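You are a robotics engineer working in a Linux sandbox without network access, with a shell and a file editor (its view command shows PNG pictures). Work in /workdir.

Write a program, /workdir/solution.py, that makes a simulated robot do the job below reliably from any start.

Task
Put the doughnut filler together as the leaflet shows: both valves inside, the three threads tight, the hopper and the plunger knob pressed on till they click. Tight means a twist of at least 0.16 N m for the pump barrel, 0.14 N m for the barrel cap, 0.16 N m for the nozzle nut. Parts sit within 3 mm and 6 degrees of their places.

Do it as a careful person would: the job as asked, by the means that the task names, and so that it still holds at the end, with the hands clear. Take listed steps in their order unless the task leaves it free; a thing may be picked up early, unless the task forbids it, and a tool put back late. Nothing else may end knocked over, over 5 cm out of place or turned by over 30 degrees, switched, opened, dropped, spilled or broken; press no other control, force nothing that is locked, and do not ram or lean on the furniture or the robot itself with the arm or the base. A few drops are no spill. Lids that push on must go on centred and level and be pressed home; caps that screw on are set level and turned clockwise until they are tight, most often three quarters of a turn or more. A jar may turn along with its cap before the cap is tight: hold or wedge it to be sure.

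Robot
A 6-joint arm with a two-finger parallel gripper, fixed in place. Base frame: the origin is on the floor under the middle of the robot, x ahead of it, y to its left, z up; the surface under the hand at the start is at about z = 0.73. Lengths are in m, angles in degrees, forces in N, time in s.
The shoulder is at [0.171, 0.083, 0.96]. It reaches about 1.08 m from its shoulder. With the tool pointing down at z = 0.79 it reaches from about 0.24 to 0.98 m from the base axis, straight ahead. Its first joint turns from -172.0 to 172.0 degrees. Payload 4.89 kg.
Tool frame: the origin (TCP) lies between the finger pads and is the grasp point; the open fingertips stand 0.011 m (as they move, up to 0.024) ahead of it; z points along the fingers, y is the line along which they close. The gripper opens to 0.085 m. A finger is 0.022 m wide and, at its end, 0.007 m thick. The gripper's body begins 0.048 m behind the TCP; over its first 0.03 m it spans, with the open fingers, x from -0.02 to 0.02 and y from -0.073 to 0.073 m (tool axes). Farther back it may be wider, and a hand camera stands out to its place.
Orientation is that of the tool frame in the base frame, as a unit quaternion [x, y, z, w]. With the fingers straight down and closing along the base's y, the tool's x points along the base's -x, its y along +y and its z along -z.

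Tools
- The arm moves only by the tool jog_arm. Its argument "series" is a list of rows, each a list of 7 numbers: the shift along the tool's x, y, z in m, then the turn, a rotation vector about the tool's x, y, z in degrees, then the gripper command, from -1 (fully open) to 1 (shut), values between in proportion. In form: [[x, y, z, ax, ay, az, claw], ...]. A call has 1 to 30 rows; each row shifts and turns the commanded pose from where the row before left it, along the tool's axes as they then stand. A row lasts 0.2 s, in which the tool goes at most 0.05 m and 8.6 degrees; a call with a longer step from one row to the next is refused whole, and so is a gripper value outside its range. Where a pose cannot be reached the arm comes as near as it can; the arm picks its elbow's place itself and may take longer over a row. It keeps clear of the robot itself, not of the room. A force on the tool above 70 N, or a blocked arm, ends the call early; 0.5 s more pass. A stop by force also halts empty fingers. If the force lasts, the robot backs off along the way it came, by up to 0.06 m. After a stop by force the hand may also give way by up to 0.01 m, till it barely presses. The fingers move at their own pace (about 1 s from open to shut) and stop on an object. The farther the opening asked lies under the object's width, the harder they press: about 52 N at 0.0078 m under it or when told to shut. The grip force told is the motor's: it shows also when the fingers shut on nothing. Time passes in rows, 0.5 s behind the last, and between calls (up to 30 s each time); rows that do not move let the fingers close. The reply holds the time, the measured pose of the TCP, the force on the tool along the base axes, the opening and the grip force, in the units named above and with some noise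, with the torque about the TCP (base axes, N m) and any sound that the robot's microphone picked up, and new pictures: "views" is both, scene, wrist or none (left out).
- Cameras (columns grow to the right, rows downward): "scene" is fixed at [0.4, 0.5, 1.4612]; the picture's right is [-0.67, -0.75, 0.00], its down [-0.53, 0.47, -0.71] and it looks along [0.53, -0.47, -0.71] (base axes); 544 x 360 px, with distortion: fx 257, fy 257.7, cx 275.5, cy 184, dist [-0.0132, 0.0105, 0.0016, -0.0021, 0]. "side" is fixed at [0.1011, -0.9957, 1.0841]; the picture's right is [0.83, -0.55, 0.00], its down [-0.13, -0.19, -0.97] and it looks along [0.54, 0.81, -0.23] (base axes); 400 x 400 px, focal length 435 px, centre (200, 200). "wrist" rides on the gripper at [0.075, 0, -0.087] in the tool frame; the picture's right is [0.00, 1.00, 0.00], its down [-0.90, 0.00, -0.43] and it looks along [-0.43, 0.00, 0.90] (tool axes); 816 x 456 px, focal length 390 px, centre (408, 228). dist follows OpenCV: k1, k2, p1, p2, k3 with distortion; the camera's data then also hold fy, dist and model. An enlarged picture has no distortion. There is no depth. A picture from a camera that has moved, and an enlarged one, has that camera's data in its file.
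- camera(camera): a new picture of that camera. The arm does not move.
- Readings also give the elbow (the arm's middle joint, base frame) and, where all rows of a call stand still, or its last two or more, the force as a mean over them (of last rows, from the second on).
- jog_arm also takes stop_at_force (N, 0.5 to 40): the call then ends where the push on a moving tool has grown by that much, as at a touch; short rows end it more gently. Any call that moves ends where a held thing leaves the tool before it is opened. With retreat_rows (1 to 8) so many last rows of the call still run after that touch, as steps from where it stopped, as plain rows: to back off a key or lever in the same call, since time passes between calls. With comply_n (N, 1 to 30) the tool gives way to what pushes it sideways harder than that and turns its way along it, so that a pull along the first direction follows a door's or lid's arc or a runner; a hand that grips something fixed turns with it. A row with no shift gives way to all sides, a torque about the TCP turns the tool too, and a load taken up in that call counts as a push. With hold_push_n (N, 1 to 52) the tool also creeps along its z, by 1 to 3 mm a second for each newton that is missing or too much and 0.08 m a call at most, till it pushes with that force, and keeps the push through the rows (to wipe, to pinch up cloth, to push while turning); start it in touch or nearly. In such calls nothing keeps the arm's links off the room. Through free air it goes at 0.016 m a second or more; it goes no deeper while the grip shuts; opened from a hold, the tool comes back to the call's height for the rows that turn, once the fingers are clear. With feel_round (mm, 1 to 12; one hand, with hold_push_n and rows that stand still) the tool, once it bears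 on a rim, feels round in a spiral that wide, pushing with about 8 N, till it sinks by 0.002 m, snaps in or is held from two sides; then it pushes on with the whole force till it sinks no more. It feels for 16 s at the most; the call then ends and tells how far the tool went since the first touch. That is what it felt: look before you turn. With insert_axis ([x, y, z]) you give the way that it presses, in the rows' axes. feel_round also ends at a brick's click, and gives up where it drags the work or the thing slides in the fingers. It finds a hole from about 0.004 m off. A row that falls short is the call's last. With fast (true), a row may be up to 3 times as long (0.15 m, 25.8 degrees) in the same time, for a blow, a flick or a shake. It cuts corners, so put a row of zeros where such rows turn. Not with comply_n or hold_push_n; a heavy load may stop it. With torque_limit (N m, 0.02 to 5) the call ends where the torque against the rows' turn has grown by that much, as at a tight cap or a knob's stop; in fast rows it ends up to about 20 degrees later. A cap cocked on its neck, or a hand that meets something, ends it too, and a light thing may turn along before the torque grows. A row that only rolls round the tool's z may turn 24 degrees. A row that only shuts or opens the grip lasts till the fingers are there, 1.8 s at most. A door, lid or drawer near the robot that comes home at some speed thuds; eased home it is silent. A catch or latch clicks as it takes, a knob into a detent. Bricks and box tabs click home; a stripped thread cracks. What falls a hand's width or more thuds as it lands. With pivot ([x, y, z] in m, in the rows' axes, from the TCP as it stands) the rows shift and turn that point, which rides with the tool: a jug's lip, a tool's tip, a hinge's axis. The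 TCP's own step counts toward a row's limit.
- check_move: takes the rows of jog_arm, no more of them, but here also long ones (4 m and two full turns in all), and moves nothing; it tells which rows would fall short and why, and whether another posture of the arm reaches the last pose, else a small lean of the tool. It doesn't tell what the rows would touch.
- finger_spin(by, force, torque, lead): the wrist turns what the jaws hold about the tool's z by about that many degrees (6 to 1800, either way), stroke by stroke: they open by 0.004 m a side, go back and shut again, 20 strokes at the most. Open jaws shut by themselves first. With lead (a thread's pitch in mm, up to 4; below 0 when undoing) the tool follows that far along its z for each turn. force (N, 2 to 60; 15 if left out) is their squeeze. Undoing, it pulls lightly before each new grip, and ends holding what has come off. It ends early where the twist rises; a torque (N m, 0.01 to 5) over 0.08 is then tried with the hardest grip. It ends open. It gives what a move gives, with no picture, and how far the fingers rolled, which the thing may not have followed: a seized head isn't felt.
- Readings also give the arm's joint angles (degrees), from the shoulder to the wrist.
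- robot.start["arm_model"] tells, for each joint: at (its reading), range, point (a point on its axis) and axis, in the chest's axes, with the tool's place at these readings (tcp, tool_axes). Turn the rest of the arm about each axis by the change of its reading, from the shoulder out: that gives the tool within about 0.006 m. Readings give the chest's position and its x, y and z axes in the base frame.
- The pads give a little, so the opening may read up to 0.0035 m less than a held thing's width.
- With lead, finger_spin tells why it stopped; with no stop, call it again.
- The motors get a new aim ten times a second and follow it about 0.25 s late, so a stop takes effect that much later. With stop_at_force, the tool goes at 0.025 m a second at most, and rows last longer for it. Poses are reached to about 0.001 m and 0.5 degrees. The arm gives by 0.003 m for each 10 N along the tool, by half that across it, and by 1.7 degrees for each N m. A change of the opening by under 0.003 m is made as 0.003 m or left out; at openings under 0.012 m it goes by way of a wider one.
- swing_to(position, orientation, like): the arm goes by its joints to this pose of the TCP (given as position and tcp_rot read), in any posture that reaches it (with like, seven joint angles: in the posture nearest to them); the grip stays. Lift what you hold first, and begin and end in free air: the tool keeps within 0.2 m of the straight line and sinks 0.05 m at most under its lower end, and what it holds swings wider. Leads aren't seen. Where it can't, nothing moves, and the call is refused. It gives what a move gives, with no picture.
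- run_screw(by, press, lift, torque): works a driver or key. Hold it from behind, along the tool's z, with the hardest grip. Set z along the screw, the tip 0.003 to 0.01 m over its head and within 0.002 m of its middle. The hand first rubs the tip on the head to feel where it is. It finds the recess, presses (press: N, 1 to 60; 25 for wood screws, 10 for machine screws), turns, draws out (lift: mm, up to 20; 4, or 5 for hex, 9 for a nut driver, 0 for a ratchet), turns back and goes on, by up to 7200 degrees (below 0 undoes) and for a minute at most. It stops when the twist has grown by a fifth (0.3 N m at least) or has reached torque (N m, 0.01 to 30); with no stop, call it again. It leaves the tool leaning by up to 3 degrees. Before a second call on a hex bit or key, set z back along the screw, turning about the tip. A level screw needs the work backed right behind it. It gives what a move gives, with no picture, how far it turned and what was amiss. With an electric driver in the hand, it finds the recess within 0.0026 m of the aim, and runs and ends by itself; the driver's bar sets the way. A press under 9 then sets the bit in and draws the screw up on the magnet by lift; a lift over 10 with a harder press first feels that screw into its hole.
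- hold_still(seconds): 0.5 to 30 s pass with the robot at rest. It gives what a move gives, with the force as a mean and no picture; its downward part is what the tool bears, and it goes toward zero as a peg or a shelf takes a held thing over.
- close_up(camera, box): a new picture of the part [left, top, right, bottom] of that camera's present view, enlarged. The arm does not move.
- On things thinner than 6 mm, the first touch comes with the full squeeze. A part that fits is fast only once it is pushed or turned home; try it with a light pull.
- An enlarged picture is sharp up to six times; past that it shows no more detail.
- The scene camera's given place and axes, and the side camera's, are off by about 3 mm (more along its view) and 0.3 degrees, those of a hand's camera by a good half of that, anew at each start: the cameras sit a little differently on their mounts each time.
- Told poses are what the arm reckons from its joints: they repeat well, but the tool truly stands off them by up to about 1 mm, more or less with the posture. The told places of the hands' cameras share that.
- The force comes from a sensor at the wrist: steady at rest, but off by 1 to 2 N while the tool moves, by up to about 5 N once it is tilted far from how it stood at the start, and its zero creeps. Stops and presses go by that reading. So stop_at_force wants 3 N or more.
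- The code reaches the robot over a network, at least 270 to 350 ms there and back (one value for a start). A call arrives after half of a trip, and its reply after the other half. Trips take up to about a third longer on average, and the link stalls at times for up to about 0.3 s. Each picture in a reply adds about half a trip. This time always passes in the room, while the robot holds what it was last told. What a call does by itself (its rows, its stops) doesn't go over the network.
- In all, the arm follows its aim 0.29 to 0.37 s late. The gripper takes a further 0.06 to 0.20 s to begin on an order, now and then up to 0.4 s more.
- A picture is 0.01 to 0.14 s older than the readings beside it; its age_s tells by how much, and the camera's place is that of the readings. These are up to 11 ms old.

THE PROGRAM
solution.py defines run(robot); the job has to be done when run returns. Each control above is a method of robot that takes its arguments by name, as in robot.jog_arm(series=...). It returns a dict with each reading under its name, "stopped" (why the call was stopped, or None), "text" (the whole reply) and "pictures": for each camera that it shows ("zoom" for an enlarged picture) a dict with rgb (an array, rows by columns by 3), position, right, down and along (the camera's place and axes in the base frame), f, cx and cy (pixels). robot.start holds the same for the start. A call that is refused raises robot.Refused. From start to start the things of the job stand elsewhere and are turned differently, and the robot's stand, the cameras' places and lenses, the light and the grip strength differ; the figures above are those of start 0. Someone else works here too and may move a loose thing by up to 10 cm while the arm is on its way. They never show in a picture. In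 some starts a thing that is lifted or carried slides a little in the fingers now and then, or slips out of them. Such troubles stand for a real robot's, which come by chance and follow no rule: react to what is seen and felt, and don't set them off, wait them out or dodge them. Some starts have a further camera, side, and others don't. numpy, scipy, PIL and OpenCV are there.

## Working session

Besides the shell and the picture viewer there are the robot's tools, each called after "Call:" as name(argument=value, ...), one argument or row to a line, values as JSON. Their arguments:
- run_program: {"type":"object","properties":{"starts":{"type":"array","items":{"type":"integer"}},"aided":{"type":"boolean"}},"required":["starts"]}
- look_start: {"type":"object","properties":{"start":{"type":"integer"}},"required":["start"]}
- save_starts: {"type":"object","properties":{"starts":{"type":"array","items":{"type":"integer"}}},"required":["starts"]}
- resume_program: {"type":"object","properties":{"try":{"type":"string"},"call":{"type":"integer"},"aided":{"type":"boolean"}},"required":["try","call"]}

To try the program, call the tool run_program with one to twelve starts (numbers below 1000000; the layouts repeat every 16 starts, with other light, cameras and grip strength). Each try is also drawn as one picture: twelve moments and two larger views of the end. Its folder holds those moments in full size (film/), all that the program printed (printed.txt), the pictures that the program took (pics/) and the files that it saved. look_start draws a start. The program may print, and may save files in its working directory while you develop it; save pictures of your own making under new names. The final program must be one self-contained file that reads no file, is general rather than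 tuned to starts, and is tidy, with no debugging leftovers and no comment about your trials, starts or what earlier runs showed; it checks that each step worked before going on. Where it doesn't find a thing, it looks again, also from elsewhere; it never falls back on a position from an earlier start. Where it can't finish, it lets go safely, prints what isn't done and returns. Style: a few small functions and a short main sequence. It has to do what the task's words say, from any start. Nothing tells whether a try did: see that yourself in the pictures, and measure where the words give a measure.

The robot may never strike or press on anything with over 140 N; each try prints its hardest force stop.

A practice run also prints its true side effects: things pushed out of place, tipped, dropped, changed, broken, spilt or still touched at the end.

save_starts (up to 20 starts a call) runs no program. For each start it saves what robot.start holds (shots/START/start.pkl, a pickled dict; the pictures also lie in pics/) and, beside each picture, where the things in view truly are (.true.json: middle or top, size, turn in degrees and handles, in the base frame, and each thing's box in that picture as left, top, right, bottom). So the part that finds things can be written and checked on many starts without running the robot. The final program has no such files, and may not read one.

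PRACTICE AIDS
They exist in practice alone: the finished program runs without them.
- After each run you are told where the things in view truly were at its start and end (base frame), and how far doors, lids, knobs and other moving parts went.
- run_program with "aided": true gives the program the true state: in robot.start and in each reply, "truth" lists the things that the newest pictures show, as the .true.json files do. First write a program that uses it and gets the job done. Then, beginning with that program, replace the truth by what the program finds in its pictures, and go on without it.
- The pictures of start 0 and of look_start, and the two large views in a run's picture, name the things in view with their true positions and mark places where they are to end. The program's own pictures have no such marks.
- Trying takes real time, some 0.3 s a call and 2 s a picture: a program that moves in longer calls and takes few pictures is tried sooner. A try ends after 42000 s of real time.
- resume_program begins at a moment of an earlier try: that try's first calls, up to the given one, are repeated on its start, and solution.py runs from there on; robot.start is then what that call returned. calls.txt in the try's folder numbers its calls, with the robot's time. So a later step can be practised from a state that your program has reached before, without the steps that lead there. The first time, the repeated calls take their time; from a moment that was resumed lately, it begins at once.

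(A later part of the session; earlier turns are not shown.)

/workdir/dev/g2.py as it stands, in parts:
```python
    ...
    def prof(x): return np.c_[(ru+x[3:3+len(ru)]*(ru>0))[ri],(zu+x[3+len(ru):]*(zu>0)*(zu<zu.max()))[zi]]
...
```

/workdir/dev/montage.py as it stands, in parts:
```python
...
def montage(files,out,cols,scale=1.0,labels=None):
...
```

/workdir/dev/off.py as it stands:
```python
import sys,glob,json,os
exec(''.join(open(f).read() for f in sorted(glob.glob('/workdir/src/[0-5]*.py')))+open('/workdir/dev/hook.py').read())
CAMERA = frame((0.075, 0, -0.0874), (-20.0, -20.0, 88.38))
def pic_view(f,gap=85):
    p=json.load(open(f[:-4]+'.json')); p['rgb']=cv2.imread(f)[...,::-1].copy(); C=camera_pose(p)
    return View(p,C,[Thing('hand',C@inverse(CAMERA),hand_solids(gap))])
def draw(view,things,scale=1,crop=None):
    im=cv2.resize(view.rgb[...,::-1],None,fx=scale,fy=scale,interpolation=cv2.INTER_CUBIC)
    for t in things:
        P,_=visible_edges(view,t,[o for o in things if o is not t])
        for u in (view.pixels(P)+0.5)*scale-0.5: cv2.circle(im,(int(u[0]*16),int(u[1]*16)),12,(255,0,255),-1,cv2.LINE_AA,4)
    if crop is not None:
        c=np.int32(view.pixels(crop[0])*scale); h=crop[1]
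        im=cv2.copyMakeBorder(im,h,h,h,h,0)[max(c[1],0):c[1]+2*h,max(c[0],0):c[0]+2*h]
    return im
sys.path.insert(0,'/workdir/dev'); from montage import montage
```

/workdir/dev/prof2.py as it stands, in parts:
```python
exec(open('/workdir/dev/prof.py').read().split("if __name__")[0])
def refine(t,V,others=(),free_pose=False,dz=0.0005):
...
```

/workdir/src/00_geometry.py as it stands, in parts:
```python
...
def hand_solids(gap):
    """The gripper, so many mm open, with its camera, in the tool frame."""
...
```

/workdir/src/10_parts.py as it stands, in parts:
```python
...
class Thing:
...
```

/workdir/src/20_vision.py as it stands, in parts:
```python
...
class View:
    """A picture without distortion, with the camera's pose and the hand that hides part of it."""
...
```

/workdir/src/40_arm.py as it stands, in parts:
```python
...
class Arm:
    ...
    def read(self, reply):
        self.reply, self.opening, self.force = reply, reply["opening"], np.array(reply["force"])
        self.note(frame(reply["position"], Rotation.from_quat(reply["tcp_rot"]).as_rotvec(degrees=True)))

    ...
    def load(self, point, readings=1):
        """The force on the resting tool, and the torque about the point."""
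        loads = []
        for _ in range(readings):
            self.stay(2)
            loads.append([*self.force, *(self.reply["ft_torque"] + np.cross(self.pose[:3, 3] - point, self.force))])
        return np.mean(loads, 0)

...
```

```bash
cd /workdir && grep -v -E "find |    turn" runs/018_start79/log.txt | cut -c1-170 | head -230
```

```text
STOCK mount [0.7, 2.0, -0.2] [-0.09, -0.16, -0.01]
STATE 0 time 126.9
   fit#1 valve grasp 0.69 moved [0.4, 0.2, -0.0] 0.0 tilt 0.0 z 0.0
   fit#2 valve grasp 0.58 moved [0.2, 0.3, -0.0] 0.0 tilt 0.1 z 0.2
 grasp valve t180 z47.5 F[-0.4, 0.0, -0.6] w12.0/49 inhand [0.3, -0.4, 47.3] lean 0.0
   fit#3 valve check_held 0.63 moved [0.1, -0.1, -0.0] 0.0 tilt 0.1 z 29.9
   fit#4 valve check_held 0.63 moved [0.1, -0.2, -0.0] 0.0 tilt 0.2 z 80.9
   fit#4 base insert 0.72 moved [0.2, -0.1, -0.0] 0.0 tilt 0.0 z -0.0
    ~ t197 z92.3 F[0.8, 0.7, -4.4] w12.0/49 stopped in row 12: F
 lower gap 4.0 off [0.3, -0.8] tilt 0.0 t197 z92.3 F[0.8, 0.7, -4.4] w12.0/49
 push 15  t201 z88.6 F[-1.4, -0.7, 14.4] w12.0/48 foot 41.3 mean force: [-1.44, -0.44, 12.41]
 push 25  t204 z88.3 F[-6.4, -3.5, 23.9] w12.0/48 foot 41.0 mean force: [-5.24, -2.62, 24.07]
   fit#4 base check 0.75 moved [0.3, 0.1, -0.0] 0.0 tilt 0.0 z -0.0
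   fit#5 valve check 0.74 moved [0.6, 0.0, 0.5] 0.4 tilt 0.4 z 41.4
   fit#6 valve check 0.74 moved [0.6, 0.0, -4.5] 0.4 tilt 0.4 z 41.5
CHECK valve True 0.5 tilt 0.4 t229 z126.4 F[-0.2, 0.4, -0.7] w84.9/0
STATE 1 time 228.8
   fit#7 valve grasp 0.63 moved [0.3, 0.4, 0.0] 0.0 tilt 0.0 z 4.0
   fit#8 valve grasp 0.57 moved [-0.1, 0.1, -0.0] 0.0 tilt 0.2 z 4.3
 grasp valve t250 z51.1 F[-0.1, 0.4, 0.6] w12.0/49 inhand [0.5, -0.1, 46.8] lean 0.0
   fit#9 valve check_held 0.67 moved [0.3, -0.1, -0.0] 0.0 tilt 0.2 z 34.7
   fit#10 valve check_held 0.65 moved [-0.0, 0.0, -0.0] 0.0 tilt 0.3 z 74.4
   fit#10 base insert 0.67 moved [-0.6, 0.3, -0.0] 0.0 tilt 0.0 z -0.0
    ~ t269 z92.4 F[1.1, 0.3, -3.1] w12.0/48 stopped in row 9: F
 lower gap 4.6 off [0.0, 0.5] tilt 0.0 t269 z92.4 F[1.1, 0.3, -3.1] w12.0/48
 push 15  t272 z89.9 F[-1.0, -1.3, 14.7] w12.0/49 foot 43.1 mean force: [-1.4, -0.97, 12.98]
 push 25  t276 z87.9 F[-3.3, -2.0, 25.1] w12.0/49 foot 41.1 mean force: [-2.91, -1.89, 23.7]
   fit#10 base check 0.73 moved [0.4, -0.1, -0.0] 0.0 tilt 0.0 z -0.0
   fit#11 valve check 0.69 moved [0.4, 0.6, 0.6] 0.3 tilt 0.3 z 41.6
   fit#12 valve check 0.69 moved [0.3, 0.7, -4.3] 0.4 tilt 0.4 z 41.7
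CHECK valve True 0.6 tilt 0.3 t301 z127.3 F[-0.5, -0.1, -0.3] w85.2/0
STATE 2 time 300.8
   fit#13 nozzle grasp 0.72 moved [1.6, 0.0, 0.0] 0.0 tilt 0.0 z 0.0
   fit#14 nozzle grasp 0.65 moved [-0.3, -0.1, 0.0] 0.0 tilt 0.0 z 0.3
 grasp nozzle t320 z70.5 F[0.4, 0.5, 0.1] w7.5/49 inhand [10.2, -0.5, 69.6] lean 10.0
   fit#15 nozzle check_held 0.62 moved [-0.0, -0.0, 0.0] 0.0 tilt 0.0 z 30.8
   fit#16 nozzle check_held 0.64 moved [0.0, 0.0, 0.0] 0.0 tilt 0.3 z 95.2
   fit#16 base insert 0.65 moved [0.1, -0.4, 0.0] 0.0 tilt 0.1 z -0.0
    ~ t340 z125.4 F[0.1, 0.4, 2.0] w7.5/49 stopped in row 17: F
 lower gap 0.1 off [0.6, 0.3] tilt 0.0 t340 z125.4 F[0.1, 0.4, 2.0] w7.5/49
   fit#16 base check 0.68 moved [-0.3, 0.4, 0.0] 0.0 tilt 0.1 z -0.0
   fit#17 nozzle check 0.65 moved [0.2, 0.4, 0.5] 0.2 tilt 0.3 z 55.5
CHECK nozzle True 0.5 tilt 0.3 t359 z189.5 F[-0.1, 0.9, -0.5] w85.2/0
STATE 3 time 358.9
   fit#18 nut grasp 0.82 moved [0.2, 0.6, 0.0] 0.0 tilt 0.0 z 0.1
   fit#19 nut grasp 0.79 moved [-0.0, -0.8, 0.0] 0.0 tilt 0.1 z 0.0
 grasp nut t381 z26.9 F[-1.1, 0.5, -0.1] w40.8/47 inhand [-6.5, -0.3, 27.2] lean 30.0
   fit#20 nut check_held 0.8 moved [-0.0, 0.0, 0.0] 0.0 tilt 0.0 z 30.1
   fit#21 nut check_held 0.84 moved [0.1, 0.0, 0.0] 0.0 tilt 0.4 z 159.9
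   fit#21 base insert 0.67 moved [0.2, -0.0, 0.0] 0.0 tilt 0.1 z -0.0
   fit#22 nozzle insert 0.56 moved [0.0, -0.3, -0.0] 0.1 tilt 0.3 z 55.5
    ~ t409 z76.2 F[-4.2, -2.7, 0.3] w40.8/47 stopped in row 20: F
 lower gap 3.4 off [0.4, 0.1] tilt 0.0 t409 z76.2 F[-4.2, -2.7, 0.3] w40.8/47
    ~ t665 z73.5 F[-1.4, 0.7, 1.8] w40.5/48 stopped in row 8: the torque grew by the amount asked; the commanded pose is now the measured one
 tighten True
   fit#22 base check 0.64 moved [-0.3, 0.6, -0.0] 0.0 tilt 0.1 z -0.0
   fit#23 nut check 0.74 moved [0.0, -0.3, 0.6] 0.6 tilt 0.6 z 46.7
   fit#24 nut check 0.74 moved [0.1, -0.2, -4.1] 1.1 tilt 1.1 z 46.9
CHECK nut True 0.6 tilt 0.6 t716 z122.7 F[-0.5, 1.0, 0.8] w84.9/0
STATE 4 time 715.8
   fit#25 barrel look_over 0.61 moved [1.2, -0.2, -1.0] 0.3 tilt 89.5 z 18.4
   fit#26 ribs right_way_round 0.37 moved [-0.0, 0.0, -0.2] 0.0 tilt 89.5 z 18.2
   fit#27 ribs right_way_round 0.1 moved [-0.0, 0.0, 0.0] 0.0 tilt 90.5 z 19.2
   fit#28 barrel grasp 0.68 moved [0.4, -0.2, -1.0] 0.3 tilt 89.2 z 17.4
   fit#29 barrel grasp 0.75 moved [-0.2, 0.0, 0.0] 0.0 tilt 89.2 z 17.6
 grasp barrel t750 z29.8 F[-0.5, -0.8, 0.3] w37.2/49 inhand [48.6, -0.1, -5.4] lean 21.0
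   fit#30 barrel check_held 0.74 moved [-0.0, -0.1, -0.0] 0.0 tilt 89.2 z 47.7
   fit#31 barrel check_held 0.74 moved [0.0, 0.0, 0.0] 0.0 tilt 89.7 z 44.2
    ~ t769 z29.7 F[-0.7, 0.7, 0.3] w37.2/49 stopped in row 8: F
 lower gap -1.6 off [0.2, 0.1] tilt 90.0 t769 z29.7 F[-0.7, 0.7, 0.3] w37.2/49
   fit#32 barrel look_over 0.6 moved [-1.3, -0.1, -1.0] 0.5 tilt 90.3 z 18.5
   fit#33 ribs right_way_round 0.43 moved [0.1, -0.0, -0.1] 0.0 tilt 90.3 z 18.4
   fit#34 ribs right_way_round 0.12 moved [0.2, -0.3, -0.1] 0.0 tilt 89.7 z 18.1
   fit#35 barrel grasp 0.66 moved [-0.1, 0.7, -0.5] 0.2 tilt 90.1 z 18.0
   fit#36 barrel grasp 0.65 moved [-0.3, -0.3, 0.0] 0.0 tilt 90.0 z 17.9
 grasp barrel t808 z25.8 F[-0.3, 0.1, 1.6] w37.5/47 inhand [33.3, -0.4, 52.0] lean 50.0
   fit#37 barrel check_held 0.61 moved [-0.0, 0.1, 0.0] 0.0 tilt 89.9 z 47.1
   fit#38 barrel check_held 0.63 moved [-0.2, 0.0, 0.0] 0.0 tilt 0.2 z 25.5
    ~ t828 z60.7 F[1.6, 0.9, 1.3] w37.5/47 stopped in row 8: F
 lower gap -0.7 off [0.1, -0.7] tilt 0.0 t828 z60.7 F[1.6, 0.9, 1.3] w37.5/47
   fit#39 barrel look_over 0.57 moved [-1.8, 0.8, -0.0] 0.0 tilt 0.0 z -0.0
   fit#40 barrel grasp 0.63 moved [-0.0, 0.1, -0.0] 0.0 tilt 0.0 z -0.0
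   fit#41 barrel grasp 0.64 moved [-0.0, -0.4, -0.0] 0.0 tilt 0.1 z 0.2
 grasp barrel t871 z79.5 F[-0.6, 0.5, 0.1] w38.1/49 inhand [0.7, -0.7, 79.3] lean 0.0
   fit#42 barrel check_held 0.66 moved [0.0, 0.0, -0.0] 0.0 tilt 0.1 z 29.8
   fit#43 barrel check_held 0.7 moved [0.0, 0.2, -0.0] 0.0 tilt 0.3 z 71.1
   fit#43 base insert 0.64 moved [0.1, 0.1, -0.0] 0.0 tilt 0.1 z -0.0
    ~ t891 z123.7 F[0.5, 0.3, -2.9] w38.1/49 stopped in row 7: F
 lower gap 4.4 off [0.7, -0.5] tilt 0.0 t891 z123.7 F[0.5, 0.3, -2.9] w38.1/49
    ~ t1127 z120.4 F[0.0, 0.2, 1.1] w38.1/49 stopped in row 8: the torque grew by the amount asked; the commanded pose is now the measured one
 tighten True
   fit#43 base check 0.59 moved [-0.1, 0.1, -0.0] 0.0 tilt 0.1 z -0.1
   fit#44 barrel check 0.68 moved [0.1, -0.0, -0.2] 0.1 tilt 0.0 z 39.8
   fit#45 barrel check 0.68 moved [0.1, -0.0, -5.2] 0.1 tilt 0.0 z 39.8
CHECK barrel True -0.2 tilt 0.0 t1213 z164.2 F[-0.6, -0.4, 0.0] w85.2/0
STATE 5 time 1212.9
   fit#46 piston grasp 0.7 moved [1.0, -0.1, -0.0] 0.0 tilt 0.0 z 4.0
   fit#47 piston grasp 0.65 moved [0.1, 0.0, -0.0] 0.0 tilt 0.0 z 4.1
 grasp piston t1235 z125.7 F[-0.2, 0.0, 0.5] w9.9/49 inhand [0.5, -1.2, 121.7] lean 0.0
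   fit#48 piston check_held 0.69 moved [-0.5, -0.0, -0.0] 0.0 tilt 0.0 z 33.9
   fit#49 piston check_held 0.71 moved [-0.1, 0.1, -0.0] 0.0 tilt 0.2 z 133.6
   fit#49 base insert 0.54 moved [0.2, -0.0, -0.0] 0.0 tilt 0.1 z -0.1
   fit#50 barrel insert 0.7 moved [0.2, -0.0, 0.0] 0.0 tilt 0.0 z 39.8
 lower gap 0.4 off [0.3, -0.6] tilt 0.0 t1260 z172.0 F[-2.7, -2.4, 22.5] w9.9/49
 push 15  t1264 z172.0 F[-1.3, -2.3, 14.9] w9.9/49 foot 50.3 mean force: [-1.37, -2.08, 15.0]
 push 25  t1267 z172.0 F[-3.1, -2.4, 24.3] w9.9/48 foot 50.3 mean force: [-3.09, -2.5, 23.55]
 push 38  t1270 z157.5 F[-2.7, -3.2, 32.4] w9.9/48 foot 35.8 mean force: [-2.54, -2.69, 30.31]
   fit#50 base check 0.63 moved [-0.2, 0.1, -0.0] 0.0 tilt 0.1 z -0.1
   fit#51 piston check 0.69 moved [0.0, 0.0, 0.1] 0.2 tilt 0.1 z 50.0
   fit#52 piston check 0.68 moved [-0.0, 0.0, -4.8] 0.2 tilt 0.1 z 50.2
   fit#53 piston check 0.67 moved [-0.0, 0.0, -9.6] 0.2 tilt 0.1 z 50.3
   fit#54 piston check 0.48 moved [-0.1, 0.4, -2.3] 0.2 tilt 0.2 z 62.6
   fit#55 piston check 0.44 moved [0.1, -0.2, -1.6] 0.4 tilt 0.3 z 68.3
   fit#56 piston check 0.43 moved [-0.2, 0.0, -3.1] 0.2 tilt 0.2 z 71.9
   fit#57 piston check 0.39 moved [-0.1, 0.3, -1.8] 0.2 tilt 0.2 z 78.1
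   fit#58 piston check 0.37 moved [-0.1, 0.2, -2.2] 0.2 tilt 0.2 z 82.8
   fit#59 piston check 0.36 moved [0.0, -0.0, -1.0] 0.3 tilt 0.2 z 88.9
   fit#60 piston check 0.34 moved [0.0, -0.2, 0.3] 0.5 tilt 0.4 z 95.2
   fit#61 piston check 0.34 moved [-0.4, 0.4, -1.7] 0.3 tilt 0.4 z 98.3
   fit#62 piston check 0.31 moved [-0.3, 0.1, 2.7] 0.1 tilt 0.2 z 107.7
   fit#63 piston check 0.31 moved [-0.3, 0.2, -1.5] 0.1 tilt 0.2 z 108.5
CHECK piston True 0.1 tilt 0.1 t1295 z215.4 F[-0.5, 0.0, 0.2] w85.2/0
STATE 6 time 1295.3
   fit#64 cap grasp 0.79 moved [0.7, -0.4, 0.0] 0.0 tilt 0.0 z 0.0
   fit#65 cap grasp 0.74 moved [-0.2, -0.3, -0.0] 0.0 tilt 0.1 z 0.2
 grasp cap t1316 z25.6 F[-0.3, 0.7, 0.9] w48.0/47 inhand [0.2, -0.3, 25.5] lean 0.0
   fit#66 cap check_held 0.78 moved [-0.0, 0.0, -0.0] 0.0 tilt 0.1 z 29.6
   fit#67 cap check_held 0.74 moved [-0.0, 0.0, -0.0] 0.0 tilt 0.4 z 185.1
   fit#67 base insert 0.57 moved [0.2, 0.1, -0.0] 0.0 tilt 0.1 z -0.1
   fit#68 piston insert 0.68 moved [-0.0, 0.2, 0.0] 0.0 tilt 0.1 z 50.0
    ~ t1339 z140.1 F[-0.5, 0.3, 0.4] w48.0/47 stopped in row 30: F
 lower gap 11.7 off [0.7, -0.2] tilt 0.0 t1339 z140.1 F[-0.5, 0.3, 0.4] w48.0/47
    ~ t1345 z134.7 F[0.5, -1.1, 1.6] w48.0/47 mf: [-0.32, -1.44, 7.95] | the tool went since the first touch: [0.0002, -0.0013, -0.0045] | stopped in row 12: it sank and 
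 push 10 feel t1345 z134.7 F[0.5, -1.1, 1.6] w48.0/47 foot 109.2 
    ~ t1565 z131.4 F[-0.5, 0.7, 0.6] w48.0/48 stopped in row 9: the torque grew by the amount asked; the commanded pose is now the measured one
 tighten True
   fit#68 base check 0.61 moved [-0.1, -0.0, 0.0] 0.0 tilt 0.1 z -0.1
   fit#69 cap check 0.74 moved [0.1, -0.2, 2.6] 0.6 tilt 0.5 z 105.5
   fit#70 cap check 0.74 moved [0.1, -0.1, -2.4] 0.6 tilt 0.5 z 105.5
CHECK cap True 2.6 tilt 0.5 t1675 z184.7 F[0.2, 0.2, 0.2] w85.2/0
   fit#71 cap grasp 0.73 moved [0.2, 0.0, -0.0] 0.0 tilt 0.5 z 105.5
   fit#72 cap grasp 0.74 moved [0.7, -0.7, -0.0] 0.0 tilt 0.3 z 105.4
 grasp cap t1692 z131.4 F[3.4, -0.5, 2.4] w48.0/47 inhand [0.8, -0.4, 26.0] lean 0.0
    ~ t1700 z131.5 F[-0.6, 0.1, 1.6] w48.0/48 stopped in row 2: the torque grew by the amount asked; the commanded pose is now the measured one
 tighten True
   fit#72 base check 0.63 moved [-0.0, 0.1, -0.0] 0.0 tilt 0.1 z -0.1
   fit#73 cap check 0.72 moved [0.1, -0.3, 2.2] 0.6 tilt 0.5 z 105.1
   fit#74 cap check 0.72 moved [0.1, -0.3, -2.8] 0.6 tilt 0.5 z 105.1
CHECK cap True 2.2 tilt 0.5 t1753 z185.0 F[-0.8, -0.2, -0.3] w85.2/0
STATE 7 time 1752.6
   fit#75 spring grasp 0.64 moved [0.4, -1.1, -0.0] 0.0 tilt 0.0 z 0.0
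   fit#76 spring grasp 0.56 moved [0.2, -0.5, -0.0] 0.0 tilt 0.2 z -0.1
 grasp spring t1776 z38.8 F[-0.3, 0.4, 1.4] w17.1/49 inhand [8.7, 0.2, 38.3] lean 20.0
   fit#77 spring check_held 0.51 moved [-0.1, -0.2, -0.0] 0.0 tilt 0.2 z 29.5
   fit#78 spring check_held 0.52 moved [-0.5, -0.3, -0.0] 0.0 tilt 0.2 z 183.5
   fit#79 spring check_held 0.64 moved [3.1, 0.1, -1.3] 3.8 tilt 3.8 z 182.2
   fit#79 base insert 0.64 moved [0.1, -0.1, -0.0] 0.0 tilt 0.1 z -0.1
   fit#80 piston insert 0.67 moved [0.1, -0.5, 0.0] 0.0 tilt 0.1 z 50.0
    ~ t1798 z160.9 F[1.1, 0.4, 1.3] w17.1/49 stopped in row 26: F
 lower gap 1.4 off [0.1, 0.1] tilt 0.0 t1798 z160.9 F[1.1, 0.4, 1.3] w17.1/49
   fit#80 base check 0.62 moved [0.1, -0.2, 0.0] 0.0 tilt 0.1 z -0.1
   fit#81 spring check 0.66 moved [-2.0, 0.4, -1.1] 1.2 tilt 1.3 z 117.9
CHECK spring True -1.1 tilt 1.3 t1817 z199.6 F[0.1, 0.1, 0.6] w84.9/0
STATE 8 time 1817.0
   fit#82 knob grasp 0.66 moved [0.6, 0.2, 0.0] 0.0 tilt 0.0 z 0.0
   fit#83 knob grasp 0.62 moved [-0.0, -0.4, 0.0] 0.0 tilt 0.0 z 0.1
 grasp knob t1839 z39.8 F[-0.6, 0.1, 0.1] w38.7/47 inhand [-0.1, -0.5, 39.7] lean 0.0
   fit#84 knob check_held 0.6 moved [0.1, 0.1, 0.0] 0.0 tilt 0.0 z 29.8
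   fit#85 knob check_held 0.59 moved [-0.0, -0.1, 0.0] 0.0 tilt 0.3 z 186.3
   fit#85 base insert 0.53 moved [0.3, 0.6, -0.0] 0.0 tilt 0.1 z -0.1
   fit#86 piston insert 0.49 moved [-0.7, -0.2, -0.0] 0.0 tilt 0.1 z 50.0
    ~ t1857 z193.9 F[0.1, 0.2, 1.2] w38.7/47 stopped in row 11: F
 lower gap 1.3 off [0.3, -0.1] tilt 0.0 t1857 z193.9 F[0.1, 0.2, 1.2] w38.7/47
 push 20  t1860 z193.7 F[-0.5, -0.3, 21.3] w38.7/48 foot 154.0 mean force: [-0.82, -0.68, 18.26]
    ~ t1864 z192.3 F[-2.6, -2.1, 34.5] w38.7/48 mf: [-2.31, -1.67, 33.13] | heard: snap
 push 35  t1864 z192.3 F[-2.6, -2.1, 34.5] w38.7/48 foot 152.6 mean force: [-2.31, -1.67, 33.13] | heard: snap
 push 52  t1867 z192.2 F[-5.9, -3.2, 51.0] w38.7/48 foot 152.5 mean force: [-5.44, -2.98, 50.26]
   fit#86 base check 0.62 moved [-0.5, -0.5, 0.0] 0.0 tilt 0.1 z -0.1
   fit#87 knob check 0.65 moved [0.2, 0.3, 0.2] 2.5 tilt 2.4 z 153.1
   fit#88 knob check 0.65 moved [0.2, 0.3, -4.8] 2.5 tilt 2.4 z 153.2
   fit#89 knob check 0.65 moved [0.1, 0.4, -9.8] 2.2 tilt 2.1 z 153.1
CHECK knob True 0.2 tilt 2.4 t1892 z234.5 F[0.3, 0.3, 0.5] w85.2/0
STATE 9 time 1891.5
   fit#90 hopper look_over 0.48 moved [-0.2, 0.1, 0.9] 0.3 tilt 80.3 z 36.4
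   fit#91 hopper grasp 0.6 moved [0.5, -2.4, 0.5] 0.5 tilt 80.0 z 36.8
   fit#92 hopper grasp 0.58 moved [3.1, 0.6, -4.5] 3.2 tilt 77.2 z 31.9
 grasp hopper t1938 z67.6 F[0.1, 0.4, 1.5] w6.0/48 inhand [68.2, 46.7, 118.9] lean 45.0
   fit#93 hopper check_held 0.52 moved [0.0, -0.1, -0.0] 0.0 tilt 77.0 z 61.9
   fit#94 hopper check_held 0.52 moved [0.4, -0.2, -0.5] 0.3 tilt 76.8 z 61.4
   fit#95 hopper check_held 0.62 moved [-0.1, -0.1, -0.0] 0.0 tilt 0.3 z 80.0
   fit#96 hopper check_held 0.64 moved [-0.3, -0.4, -0.2] 0.3 tilt 0.4 z 79.8
   fit#96 base insert 0.55 moved [-0.2, -0.2, 0.0] 0.0 tilt 0.1 z -0.1
    ~ t1959 z199.0 F[0.8, -0.1, -0.7] w6.0/48 stopped in row 5: F
 lower gap 11.6 off [0.5, -1.0] tilt 0.0 t1959 z199.0 F[0.8, -0.1, -0.7] w6.0/48
    ~ t1962 z190.0 F[1.3, 0.1, 1.7] w6.0/48 mf: [-0.52, -1.47, 5.48] | the tool went since the first touch: [-0.0005, -0.0005, -0.0085] | stopped in row 12: it sank and b
 push 10 feel t1962 z190.0 F[1.3, 0.1, 1.7] w6.0/48 foot 51.8 
    ~ t1976 z193.6 F[-0.4, -0.2, 1.6] w84.0/0 stopped in row 5: F
    ~ t1979 z192.4 F[-4.5, -0.6, 20.1] w83.7/10 mf: [-3.82, -0.28, 17.87] | heard: snap
 push 20  t1979 z192.4 F[-4.5, -0.6, 20.1] w83.7/10 foot None mean force: [-3.82, -0.28, 17.87] | heard: snap
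 push 35  t1983 z191.5 F[-6.8, -0.6, 34.6] w85.5/20 foot None mean force: [-7.18, -0.76, 33.12]
 push 52  t1986 z191.1 F[-11.0, -1.2, 53.4] w86.4/24 foot None mean force: [-10.41, -0.96, 50.71]
    ~ t1988 z206.5 F[-0.3, -0.1, -0.2] w84.0/0 stopped in row 5: the held thing left the tool; the commanded pose is now the measured one
   fit#96 base check 0.59 moved [0.3, 0.2, -0.0] 0.0 tilt 0.1 z -0.1
   fit#97 hopper check 0.44 moved [-0.3, -0.4, 2.2] 0.6 tilt 0.6 z 51.1
   fit#98 hopper check 0.44 moved [-0.3, -0.4, -2.1] 0.5 tilt 0.6 z 51.7
   fit#99 hopper check 0.44 moved [-0.2, -0.4, -7.0] 0.5 tilt 0.5 z 51.9
CHECK hopper True 2.9 tilt 0.6 t2000 z229.3 F[-0.6, 0.2, -0.3] w84.0/0
   fit#100 hopper grasp 0.47 moved [-2.6, -1.2, 0.0] 0.0 tilt 0.6 z 51.7
   fit#101 hopper grasp 0.63 moved [1.3, 0.1, -0.6] 0.9 tilt 0.3 z 51.3
 grasp hopper t2020 z190.9 F[0.4, 0.2, 1.2] w5.1/47 inhand [42.9, 43.9, 132.6] lean 20.0
    ~ t2037 z192.3 F[-0.5, 1.1, 0.8] w84.3/0 stopped in row 7: F
 push 20  t2040 z192.5 F[-2.0, 1.3, 19.2] w83.7/12 foot None mean force: [-2.38, 0.54, 18.38]
 push 35  t2044 z191.3 F[-5.3, 0.8, 35.0] w85.5/20 foot None mean force: [-5.25, 0.49, 33.54]
 push 52  t2047 z190.9 F[-8.7, 0.0, 52.6] w86.1/22 foot None mean force: [-8.45, -0.11, 50.75]
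    ~ t2049 z204.7 F[-0.1, 0.4, 0.0] w84.3/0 stopped in row 4: the held thing left the tool; the commanded pose is now the measured one
   fit#101 base check 0.59 moved [0.0, 0.3, -0.0] 0.0 tilt 0.1 z -0.1
   fit#102 hopper check 0.45 moved [-0.3, -0.3, 2.2] 0.5 tilt 0.6 z 51.0
   fit#103 hopper check 0.45 moved [-0.3, -0.1, -2.0] 0.4 tilt 0.6 z 51.8
   fit#104 hopper check 0.44 moved [-0.3, -0.0, -6.9] 0.4 tilt 0.5 z 51.9
CHECK hopper True 3.0 tilt 0.6 t2061 z229.2 F[0.0, -0.5, 0.6] w84.3/0
   fit#105 hopper grasp 0.48 moved [-2.6, -1.5, 0.0] 0.0 tilt 0.6 z 51.8
   fit#106 hopper grasp 0.63 moved [1.5, -0.4, -0.5] 0.8 tilt 0.3 z 51.2
 grasp hopper t2083 z190.7 F[-0.2, 2.0, 1.5] w5.1/47 inhand [43.4, 42.5, 132.8] lean 20.0
    ~ t2101 z192.2 F[0.1, 0.3, 1.1] w84.9/0 stopped in row 7: F
 push 20  t2104 z192.4 F[-2.9, 0.7, 21.6] w84.0/13 foot None mean force: [-2.92, 0.41, 18.53]
 push 35  t2107 z191.0 F[-4.4, 0.2, 34.8] w86.1/20 foot None mean force: [-4.48, 0.16, 33.22]
 push 52  t2111 z190.1 F[-8.0, -1.2, 53.5] w87.3/27 foot None mean force: [-7.5, -0.79, 50.37]
    ~ t2112 z210.5 F[-0.2, 0.6, 0.2] w84.0/0 stopped in row 5: the held thing left the tool; the commanded pose is now the measured one
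   fit#106 base check 0.58 moved [-0.0, -0.2, -0.0] 0.0 tilt 0.1 z -0.1
   fit#107 hopper check 0.45 moved [-0.4, -0.4, 2.7] 0.6 tilt 0.7 z 51.5
```

```bash
cd /workdir && ls runs/018_start79 | grep -v "^o[0-9]" ; ls shots/0/pics; python3 -c "
import json
T=json.load(open('shots/0/pics/000_scene.true.json'))
print(type(T)); 
for x in (T if isinstance(T,list) else T.get('things')): print(x)
" | cut -c1-260; cat dev/prof.py | head -30; cat dev/t_p2.py
```

```text
calls.txt
film
film.png
log.txt
pics
printed.txt
solution.py
state0.pkl
state1.pkl
state2.pkl
state3.pkl
state4.pkl
state5.pkl
state6.pkl
state7.pkl
state8.pkl
state9.pkl
views.pkl
000_scene.json
000_scene.png
000_scene.true.json
000_side.json
000_side.png
000_side.true.json
000_wrist.json
000_wrist.png
000_wrist.true.json
<class 'dict'>
{'name': 'filler base', 'centre': [0.576, -0.226, 0.76], 'size': [0.24, 0.12, 0.061], 'yaw': -24.0, 'tilt': 0, 'foot_top_z': [0.73, 0.791], 'box': [359, 176, 426, 234]}
{'name': 'valve', 'centre': [0.779, 0.03, 0.748], 'size': [0.022, 0.022, 0.036], 'yaw': 116.0, 'tilt': 0, 'foot_top_z': [0.73, 0.766], 'box': [300, 202, 305, 210]}
{'name': 'valve', 'centre': [0.687, -0.079, 0.748], 'size': [0.022, 0.022, 0.036], 'yaw': 26.0, 'tilt': 0, 'foot_top_z': [0.73, 0.766], 'box': [339, 201, 345, 208]}
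{'name': 'piston', 'centre': [0.734, -0.4, 0.791], 'size': [0.026, 0.026, 0.115], 'yaw': -105.0, 'tilt': 0, 'foot_top_z': [0.734, 0.849], 'box': [377, 140, 388, 162]}
{'name': 'return spring', 'centre': [0.634, -0.546, 0.745], 'size': [0.018, 0.018, 0.03], 'yaw': -73.0, 'tilt': 0, 'foot_top_z': [0.73, 0.76], 'box': [415, 153, 421, 161]}
{'name': 'filling nozzle', 'centre': [0.531, -0.548, 0.772], 'size': [0.032, 0.032, 0.084], 'yaw': -78.0, 'tilt': 0, 'foot_top_z': [0.73, 0.814], 'box': [436, 155, 450, 174]}
{'name': 'hopper lid', 'centre': [0.434, 0.149, 0.747], 'size': [0.098, 0.098, 0.034], 'yaw': -16.0, 'tilt': 0, 'foot_top_z': [0.73, 0.764], 'box': [345, 286, 382, 323]}
{'name': 'pump barrel', 'centre': [0.371, -0.397, 0.749], 'size': [0.038, 0.038, 0.075], 'yaw': -177.0, 'tilt': 90, 'foot_top_z': [0.73, 0.768], 'box': [454, 199, 483, 220]}
{'name': 'barrel cap', 'centre': [0.768, -0.27, 0.738], 'size': [0.048, 0.048, 0.016], 'yaw': 102.0, 'tilt': 0, 'foot_top_z': [0.73, 0.746], 'box': [348, 167, 361, 177]}
{'name': 'plunger knob', 'centre': [0.532, -0.378, 0.744], 'size': [0.04, 0.04, 0.029], 'yaw': 149.0, 'tilt': 0, 'foot_top_z': [0.73, 0.759], 'box': [416, 183, 429, 193]}
{'name': 'nozzle nut', 'centre': [0.812, -0.461, 0.738], 'size': [0.042, 0.042, 0.016], 'yaw': -2.0, 'tilt': 0, 'foot_top_z': [0.73, 0.746], 'box': [366, 144, 377, 152]}
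{'name': 'hopper', 'centre': [0.666, 0.129, 0.776], 'size': [0.094, 0.092, 0.131], 'yaw': 142.0, 'tilt': 82, 'foot_top_z': [0.713, 0.838], 'box': [284, 222, 329, 253]}
exec(open('/workdir/dev/off.py').read())
def load_parts(f):
    D=pickle.load(open(f,'rb')); out={}
    for k,(pose,vs) in D.items():
        V=[]
        for rgb,P,K,H in vs:
            v=View({'rgb':rgb,'f':K[0,0],'cx':K[0,2]+0.5,'cy':K[1,2]+0.5},P,[Thing('hand',H,hand_solids(85))]); V.append(v)
        out[k]=(Thing(k,pose),V)
    return out
def side_view(v,t,res=0.1,R=None,H=None):
    """picture rectified onto the axial plane facing the camera"""
    s=apply(inverse(t.pose),t.skin(0.01)); R=s[:,0].max()/MM+4; H=s[:,2].max()/MM+4
    e=v.eye-t.at(0); x=unit(np.cross(t.axis,e))
    X,Z=np.meshgrid(np.arange(-R,R,res),np.arange(H+R*0.5,-R*0.6,-res))
    return cv2.remap(v.rgb[...,::-1],v.pixels(t.at(0)+X[...,None]*x*MM+Z[...,None]*t.axis*MM),None,cv2.INTER_CUBIC)
if __name__=='__main__':
    D=load_parts('runs/012_start5/parts.pkl'); ims=[]
    for k in sys.argv[1:]:
        t,V=D[k]; t.pose[2,3]=BENCH
        sc=fit(t,V,[],t.pose,(3,3,0.01,0.01,0.01,0.01),(2,1.5,1,0.5,0.3)); print(k,len(V),sc)
        for v in [V[0],V[1],V[-1]]:
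            im=draw(v,[t]); ims.append(im[:,160:660])
    montage(ims,'tmp/a.png',3)
exec(open('/workdir/dev/t_plan.py').read().split("if __name__")[0])
s=int(sys.argv[1]); kind=sys.argv[2]
f=Fitter.__new__(Fitter); f.arm=FakeArm(); f.things=layout(s); f.mounted=[]; f.clutter=np.zeros(CELLS,np.float32)
f.base=[t for t in f.things if t.kind=='base'][0]
for step in STEPS:
    part=next(t for t in f.others(*f.mounted) if t.kind==step.kind)
    if step.kind==kind: break
    part.pose=frame(f.base.at(step.seat,step.x)); f.mounted.append(part)
print([(t.kind,mm(t.middle),rd(bearing(t.axis))) for t in f.things if t.kind in('leaflet','board',kind)],mm(part.at(0)),mm(part.at(131)))
T=f.terrain(part); own=Terrain([part],f.clutter)
for cost,tool,width,ready in grips(part):
    pts=hand_points(width+0.02); P=apply(tool,pts); L,strain=wrist_links(tool); h=P[:,2]-T.near[cells_of(P)]-BENCH
    body=apply(tool,pts[pts[:,2]<-0.03]); sk=part.skin(0.004)
    print(ready,'lean',rd(angle_between(-part.axis,tool[:3,2]),0),'cam',rd(tool[:3,0]),'strain',rd(strain,2),'hand',mm(h.min()),mm(pts[h.argmin()]),'links',mm(L[:,2]-T.far[cells_of(L)]-0.06-BENCH),'own',mm(np.linalg.norm(body[:,None]-sk,axis=2).min()))
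```

```bash
cd /workdir && grep -v -E "find |    turn" runs/018_start69/log.txt | cut -c1-170 | sed -n '1,400p' | awk '/STATE 6/{f=1} f' | head -70
```

```text
STATE 6 time 1383.3
   fit#68 cap grasp 0.09 moved [1.1, 3.5, -0.0] 0.0 tilt 0.0 z -0.0
  !! grasp the cap is not where it was
   fit#68 base check 0.6 moved [0.2, -0.2, -0.0] 0.0 tilt 0.1 z -0.1
   fit#69 cap check 0.25 moved [0.4, 0.8, 2.3] 0.8 tilt 0.7 z 105.2
   fit#70 cap check 0.26 moved [-0.2, -0.4, 3.0] 1.5 tilt 1.4 z 110.9
CHECK cap False -102.9 tilt 0.0 t1411 z185.2 F[0.0, -0.1, 0.4] w85.1/0
   fit#71 cap grasp 0.78 moved [-0.2, -0.1, 0.0] 0.0 tilt 0.0 z 0.0
   fit#72 cap grasp 0.77 moved [0.9, 0.5, -0.0] 0.0 tilt 0.1 z 0.4
 grasp cap t1492 z25.5 F[0.1, 0.4, 0.6] w48.1/42 inhand [0.5, 0.6, 25.1] lean 0.0
   fit#73 cap check_held 0.79 moved [-0.0, 0.0, -0.0] 0.0 tilt 0.1 z 29.7
   fit#74 cap check_held 0.74 moved [0.0, 0.0, -0.0] 0.0 tilt 0.3 z 185.1
   fit#74 base insert 0.7 moved [-0.2, -0.0, -0.0] 0.0 tilt 0.1 z -0.1
   fit#75 piston insert 0.58 moved [-0.1, 0.3, 0.0] 0.0 tilt 0.2 z 50.8
    ~ t1517 z134.5 F[-0.2, 0.3, 1.1] w48.1/41 stopped in row 30: F
 lower gap 6.5 off [-0.2, 0.0] tilt 0.0 t1517 z134.5 F[-0.2, 0.3, 1.1] w48.1/41
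    ~ t1752 z132.4 F[0.3, 0.9, 1.2] w48.1/42 stopped in row 9: the torque grew by the amount asked; the commanded pose is now the measured one
 tighten True
   fit#75 base check 0.6 moved [-0.3, -0.0, -0.0] 0.0 tilt 0.1 z -0.1
   fit#76 cap check 0.77 moved [-0.0, 0.0, 2.3] 0.6 tilt 0.6 z 105.1
   fit#77 cap check 0.77 moved [-0.1, 0.0, -2.7] 0.6 tilt 0.6 z 105.1
CHECK cap True 2.3 tilt 0.6 t1842 z185.0 F[0.1, 0.4, 0.3] w84.9/0
   fit#78 cap grasp 0.76 moved [0.0, 0.3, 0.0] 0.0 tilt 0.6 z 105.1
   fit#79 cap grasp 0.73 moved [-0.1, 0.1, -0.0] 0.0 tilt 0.6 z 105.6
 grasp cap t1863 z130.7 F[0.6, 0.6, 0.5] w47.1/42 inhand [0.5, 0.6, 25.2] lean 1.0
    ~ t1869 z130.3 F[0.3, 0.6, 0.8] w47.1/42 stopped in row 2: the torque grew by the amount asked; the commanded pose is now the measured one
 tighten True
   fit#79 base check 0.6 moved [-0.2, 0.2, -0.0] 0.0 tilt 0.1 z -0.1
   fit#80 cap check 0.75 moved [-0.0, -0.2, 2.4] 0.5 tilt 0.6 z 105.3
   fit#81 cap check 0.75 moved [-0.1, -0.2, -2.5] 0.4 tilt 0.5 z 105.3
CHECK cap True 2.5 tilt 0.5 t1969 z185.2 F[-0.1, -0.1, -0.5] w85.1/0
   fit#82 cap grasp 0.73 moved [0.2, 0.3, 0.0] 0.0 tilt 0.5 z 105.3
   fit#83 cap grasp 0.74 moved [-0.4, -0.5, -0.0] 0.0 tilt 0.6 z 105.6
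 grasp cap t1990 z130.5 F[0.1, 0.2, 0.5] w47.6/41 inhand [0.5, 0.6, 24.9] lean 1.0
    ~ t1995 z130.1 F[1.2, 1.2, 0.9] w47.6/42 stopped in row 2: the torque grew by the amount asked; the commanded pose is now the measured one
 tighten True
   fit#83 base check 0.62 moved [0.1, 0.1, -0.0] 0.0 tilt 0.1 z -0.1
   fit#84 cap check 0.73 moved [0.0, -0.3, 2.3] 1.2 tilt 1.3 z 105.1
   fit#85 cap check 0.73 moved [0.0, -0.3, -2.8] 1.2 tilt 1.3 z 105.1
CHECK cap True 2.3 tilt 1.3 t2046 z184.5 F[0.2, 0.2, 0.3] w85.1/0
   fit#86 cap grasp 0.74 moved [0.2, 0.4, 0.2] 1.0 tilt 0.3 z 105.3
   fit#87 cap grasp 0.76 moved [-0.5, -0.6, -0.0] 0.0 tilt 0.4 z 105.5
 grasp cap t2066 z131.4 F[0.8, 0.3, 0.7] w47.6/42 inhand [0.9, 0.5, 25.9] lean 0.0
    ~ t2072 z131.2 F[1.4, 1.1, 0.4] w47.6/42 stopped in row 2: the torque grew by the amount asked; the commanded pose is now the measured one
 tighten True
   fit#87 base check 0.62 moved [-0.1, 0.1, -0.0] 0.0 tilt 0.1 z -0.1
   fit#88 cap check 0.72 moved [0.1, -0.3, 2.2] 0.8 tilt 0.9 z 105.1
   fit#89 cap check 0.72 moved [0.1, -0.4, -2.7] 0.8 tilt 0.9 z 105.1
CHECK cap True 2.3 tilt 0.9 t2127 z185.0 F[0.2, 0.4, 0.5] w85.1/0
   fit#90 cap grasp 0.74 moved [0.1, 0.3, 0.2] 0.5 tilt 0.4 z 105.3
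   fit#91 cap grasp 0.74 moved [-0.4, -0.7, -0.0] 0.0 tilt 0.5 z 105.7
 grasp cap t2148 z130.8 F[1.8, -3.0, 0.7] w47.6/41 inhand [1.1, 0.6, 25.1] lean 1.0
    ~ t2153 z130.3 F[1.5, 0.6, 0.7] w47.6/42 stopped in row 2: the torque grew by the amount asked; the commanded pose is now the measured one
 tighten True
   fit#91 base check 0.6 moved [0.4, 0.0, -0.0] 0.0 tilt 0.1 z -0.1
   fit#92 cap check 0.76 moved [-0.2, -0.3, 2.5] 0.6 tilt 0.8 z 105.4
   fit#93 cap check 0.76 moved [-0.2, -0.3, -2.5] 0.7 tilt 0.8 z 105.4
CHECK cap True 2.5 tilt 0.8 t2204 z184.7 F[0.1, -0.1, -0.1] w85.1/0
```

```bash
cd /workdir && cat > dev/h1.py <<'E'
exec(open('/workdir/dev/prof2.py').read().split("if __name__")[0].replace("open('/workdir/dev/prof.py').read().split(\"","") if False else open('/workdir/dev/prof2.py').read().rsplit("if __name__",1)[0])
def load_views(f):
    out=[]
    for kind,who,pose,vs in pickle.load(open(f,'rb')):
        out.append((Thing(kind,pose),who,[View({'rgb':rgb,'f':K[0,0],'cx':K[0,2]+0.5,'cy':K[1,2]+0.5},P,[Thing('hand',H,hand_solids(85))]) for rgb,K,P,H in vs]))
    return out
if __name__=='__main__':
    for s in (66,79):
        D=load_views(f'runs/018_start{s}/views.pkl'); print([(w,len(V)) for t,w,V in D][:16])
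    D=load_views('runs/018_start79/views.pkl'); ims=[]
    for i in (0,7):
        t,w,V=D[i]
        for v in V: ims.append(draw(v,[t]))
    montage(ims,'tmp/a.png',2,1)
E
python3 dev/h1.py; cat dev/montage.py
```

```text
[('grasp', 1), ('grasp', 1), ('check_held', 1), ('check_held', 1), ('check_held', 1), ('check_held', 1), ('check', 2), ('check', 2), ('check', 2), ('grasp', 1), ('grasp', 1), ('check', 2), ('check', 2), ('check', 2), ('grasp', 1), ('grasp', 1)]
[('look_over', 2), ('grasp', 1), ('grasp', 1), ('check_held', 1), ('check_held', 1), ('check_held', 1), ('check_held', 1), ('check', 2), ('check', 2), ('check', 2), ('grasp', 1), ('grasp', 1), ('check', 2), ('check', 2), ('check', 2), ('grasp', 1)]
import sys,cv2,numpy as np
def montage(files,out,cols,scale=1.0,labels=None):
    ims=[cv2.imread(f) if isinstance(f,str) else f for f in files]
    ims=[cv2.resize(i,None,fx=scale,fy=scale,interpolation=cv2.INTER_AREA if scale<1 else cv2.INTER_CUBIC) for i in ims]
    h=max(i.shape[0] for i in ims);w=max(i.shape[1] for i in ims)
    rows=(len(ims)+cols-1)//cols
    M=np.zeros((rows*h,cols*w,3),np.uint8)
    for k,i in enumerate(ims):
        y,x=k//cols*h,k%cols*w
        M[y:y+i.shape[0],x:x+i.shape[1]]=i
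        if labels: cv2.putText(M,str(labels[k]),(x+4,y+16),0,0.5,(0,255,255),1)
    cv2.imwrite(out,M)
if __name__=='__main__':
    montage(sys.argv[4:],sys.argv[1],int(sys.argv[2]),float(sys.argv[3]),[f.split('/')[-1][:-4] for f in sys.argv[4:]])
```

View /workdir/tmp/a.png

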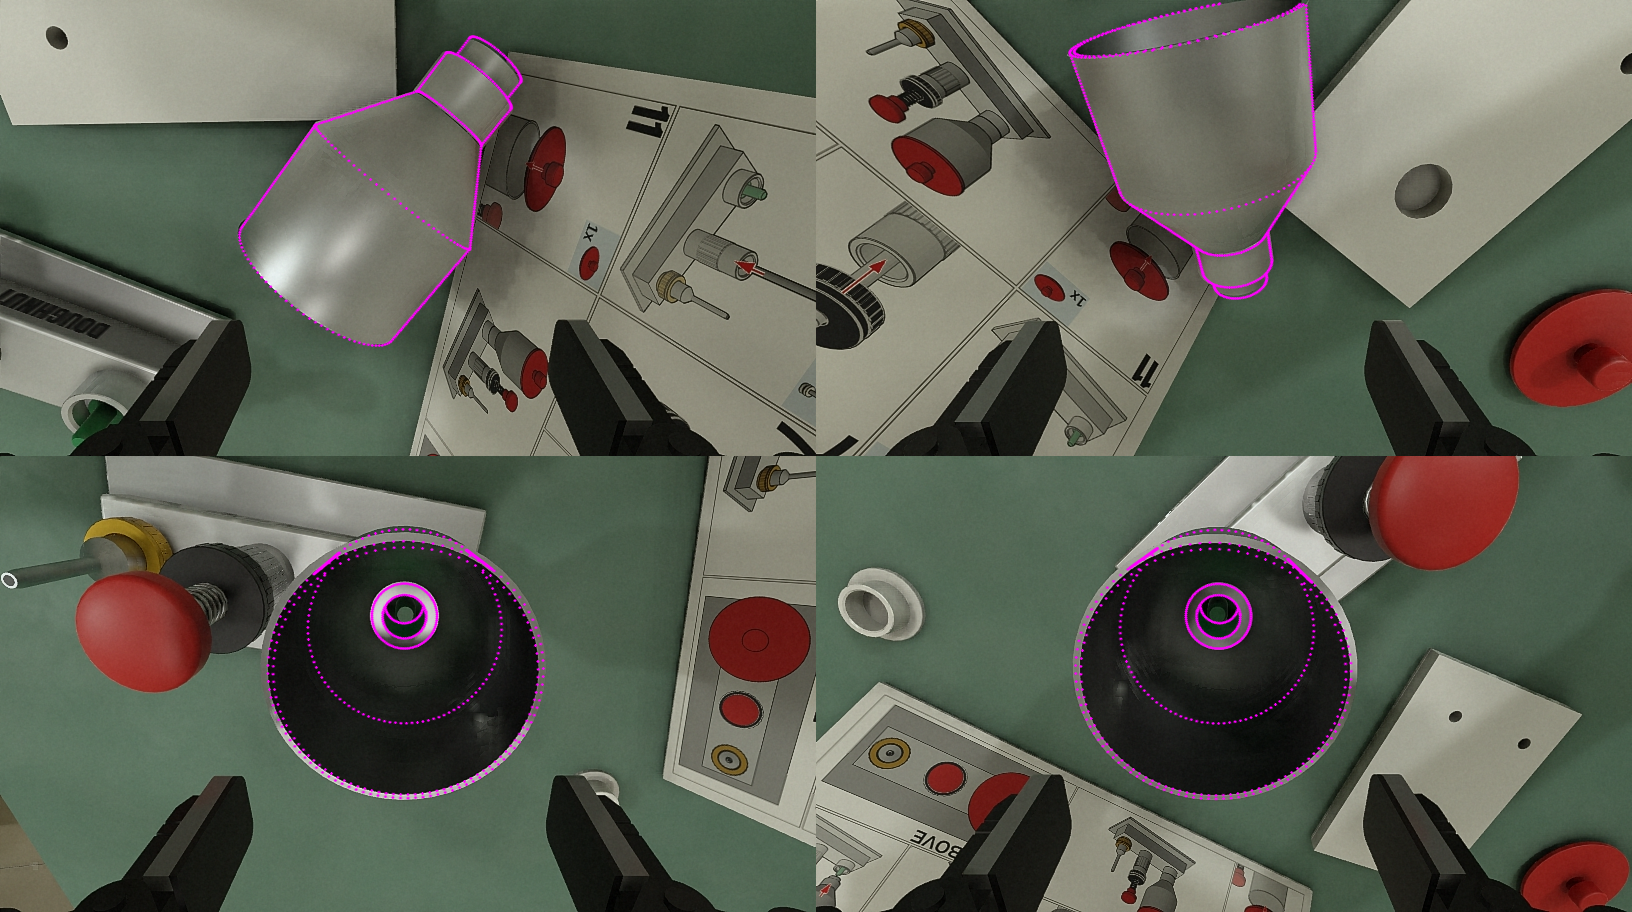

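```bash
cd /workdir && cat > dev/h2.py <<'E'
exec(open('/workdir/dev/h1.py').read().rsplit("if __name__",1)[0])
D=load_views('runs/018_start79/views.pkl'); E=load_views('runs/018_start66/views.pkl'); ims=[]
t,w,V=D[0]
ims.append(cv2.resize(V[1].rgb[0:130,230:510,::-1],None,fx=2.9,fy=2.9,interpolation=cv2.INTER_CUBIC))
ims.append(cv2.resize(V[0].rgb[190:350,200:480,::-1],None,fx=2.9,fy=2.9,interpolation=cv2.INTER_CUBIC))
ims.append(draw(D[1][2][0],[D[1][0]])); ims.append(D[6][2][0].rgb[...,::-1])
ims.append(draw(E[0][2][0],[E[0][0]])); ims.append(draw(E[5][2][0],[E[5][0]]))
montage(ims,'tmp/a.png',2,1)
E
python3 dev/h2.py
```

```text
(no output)
```

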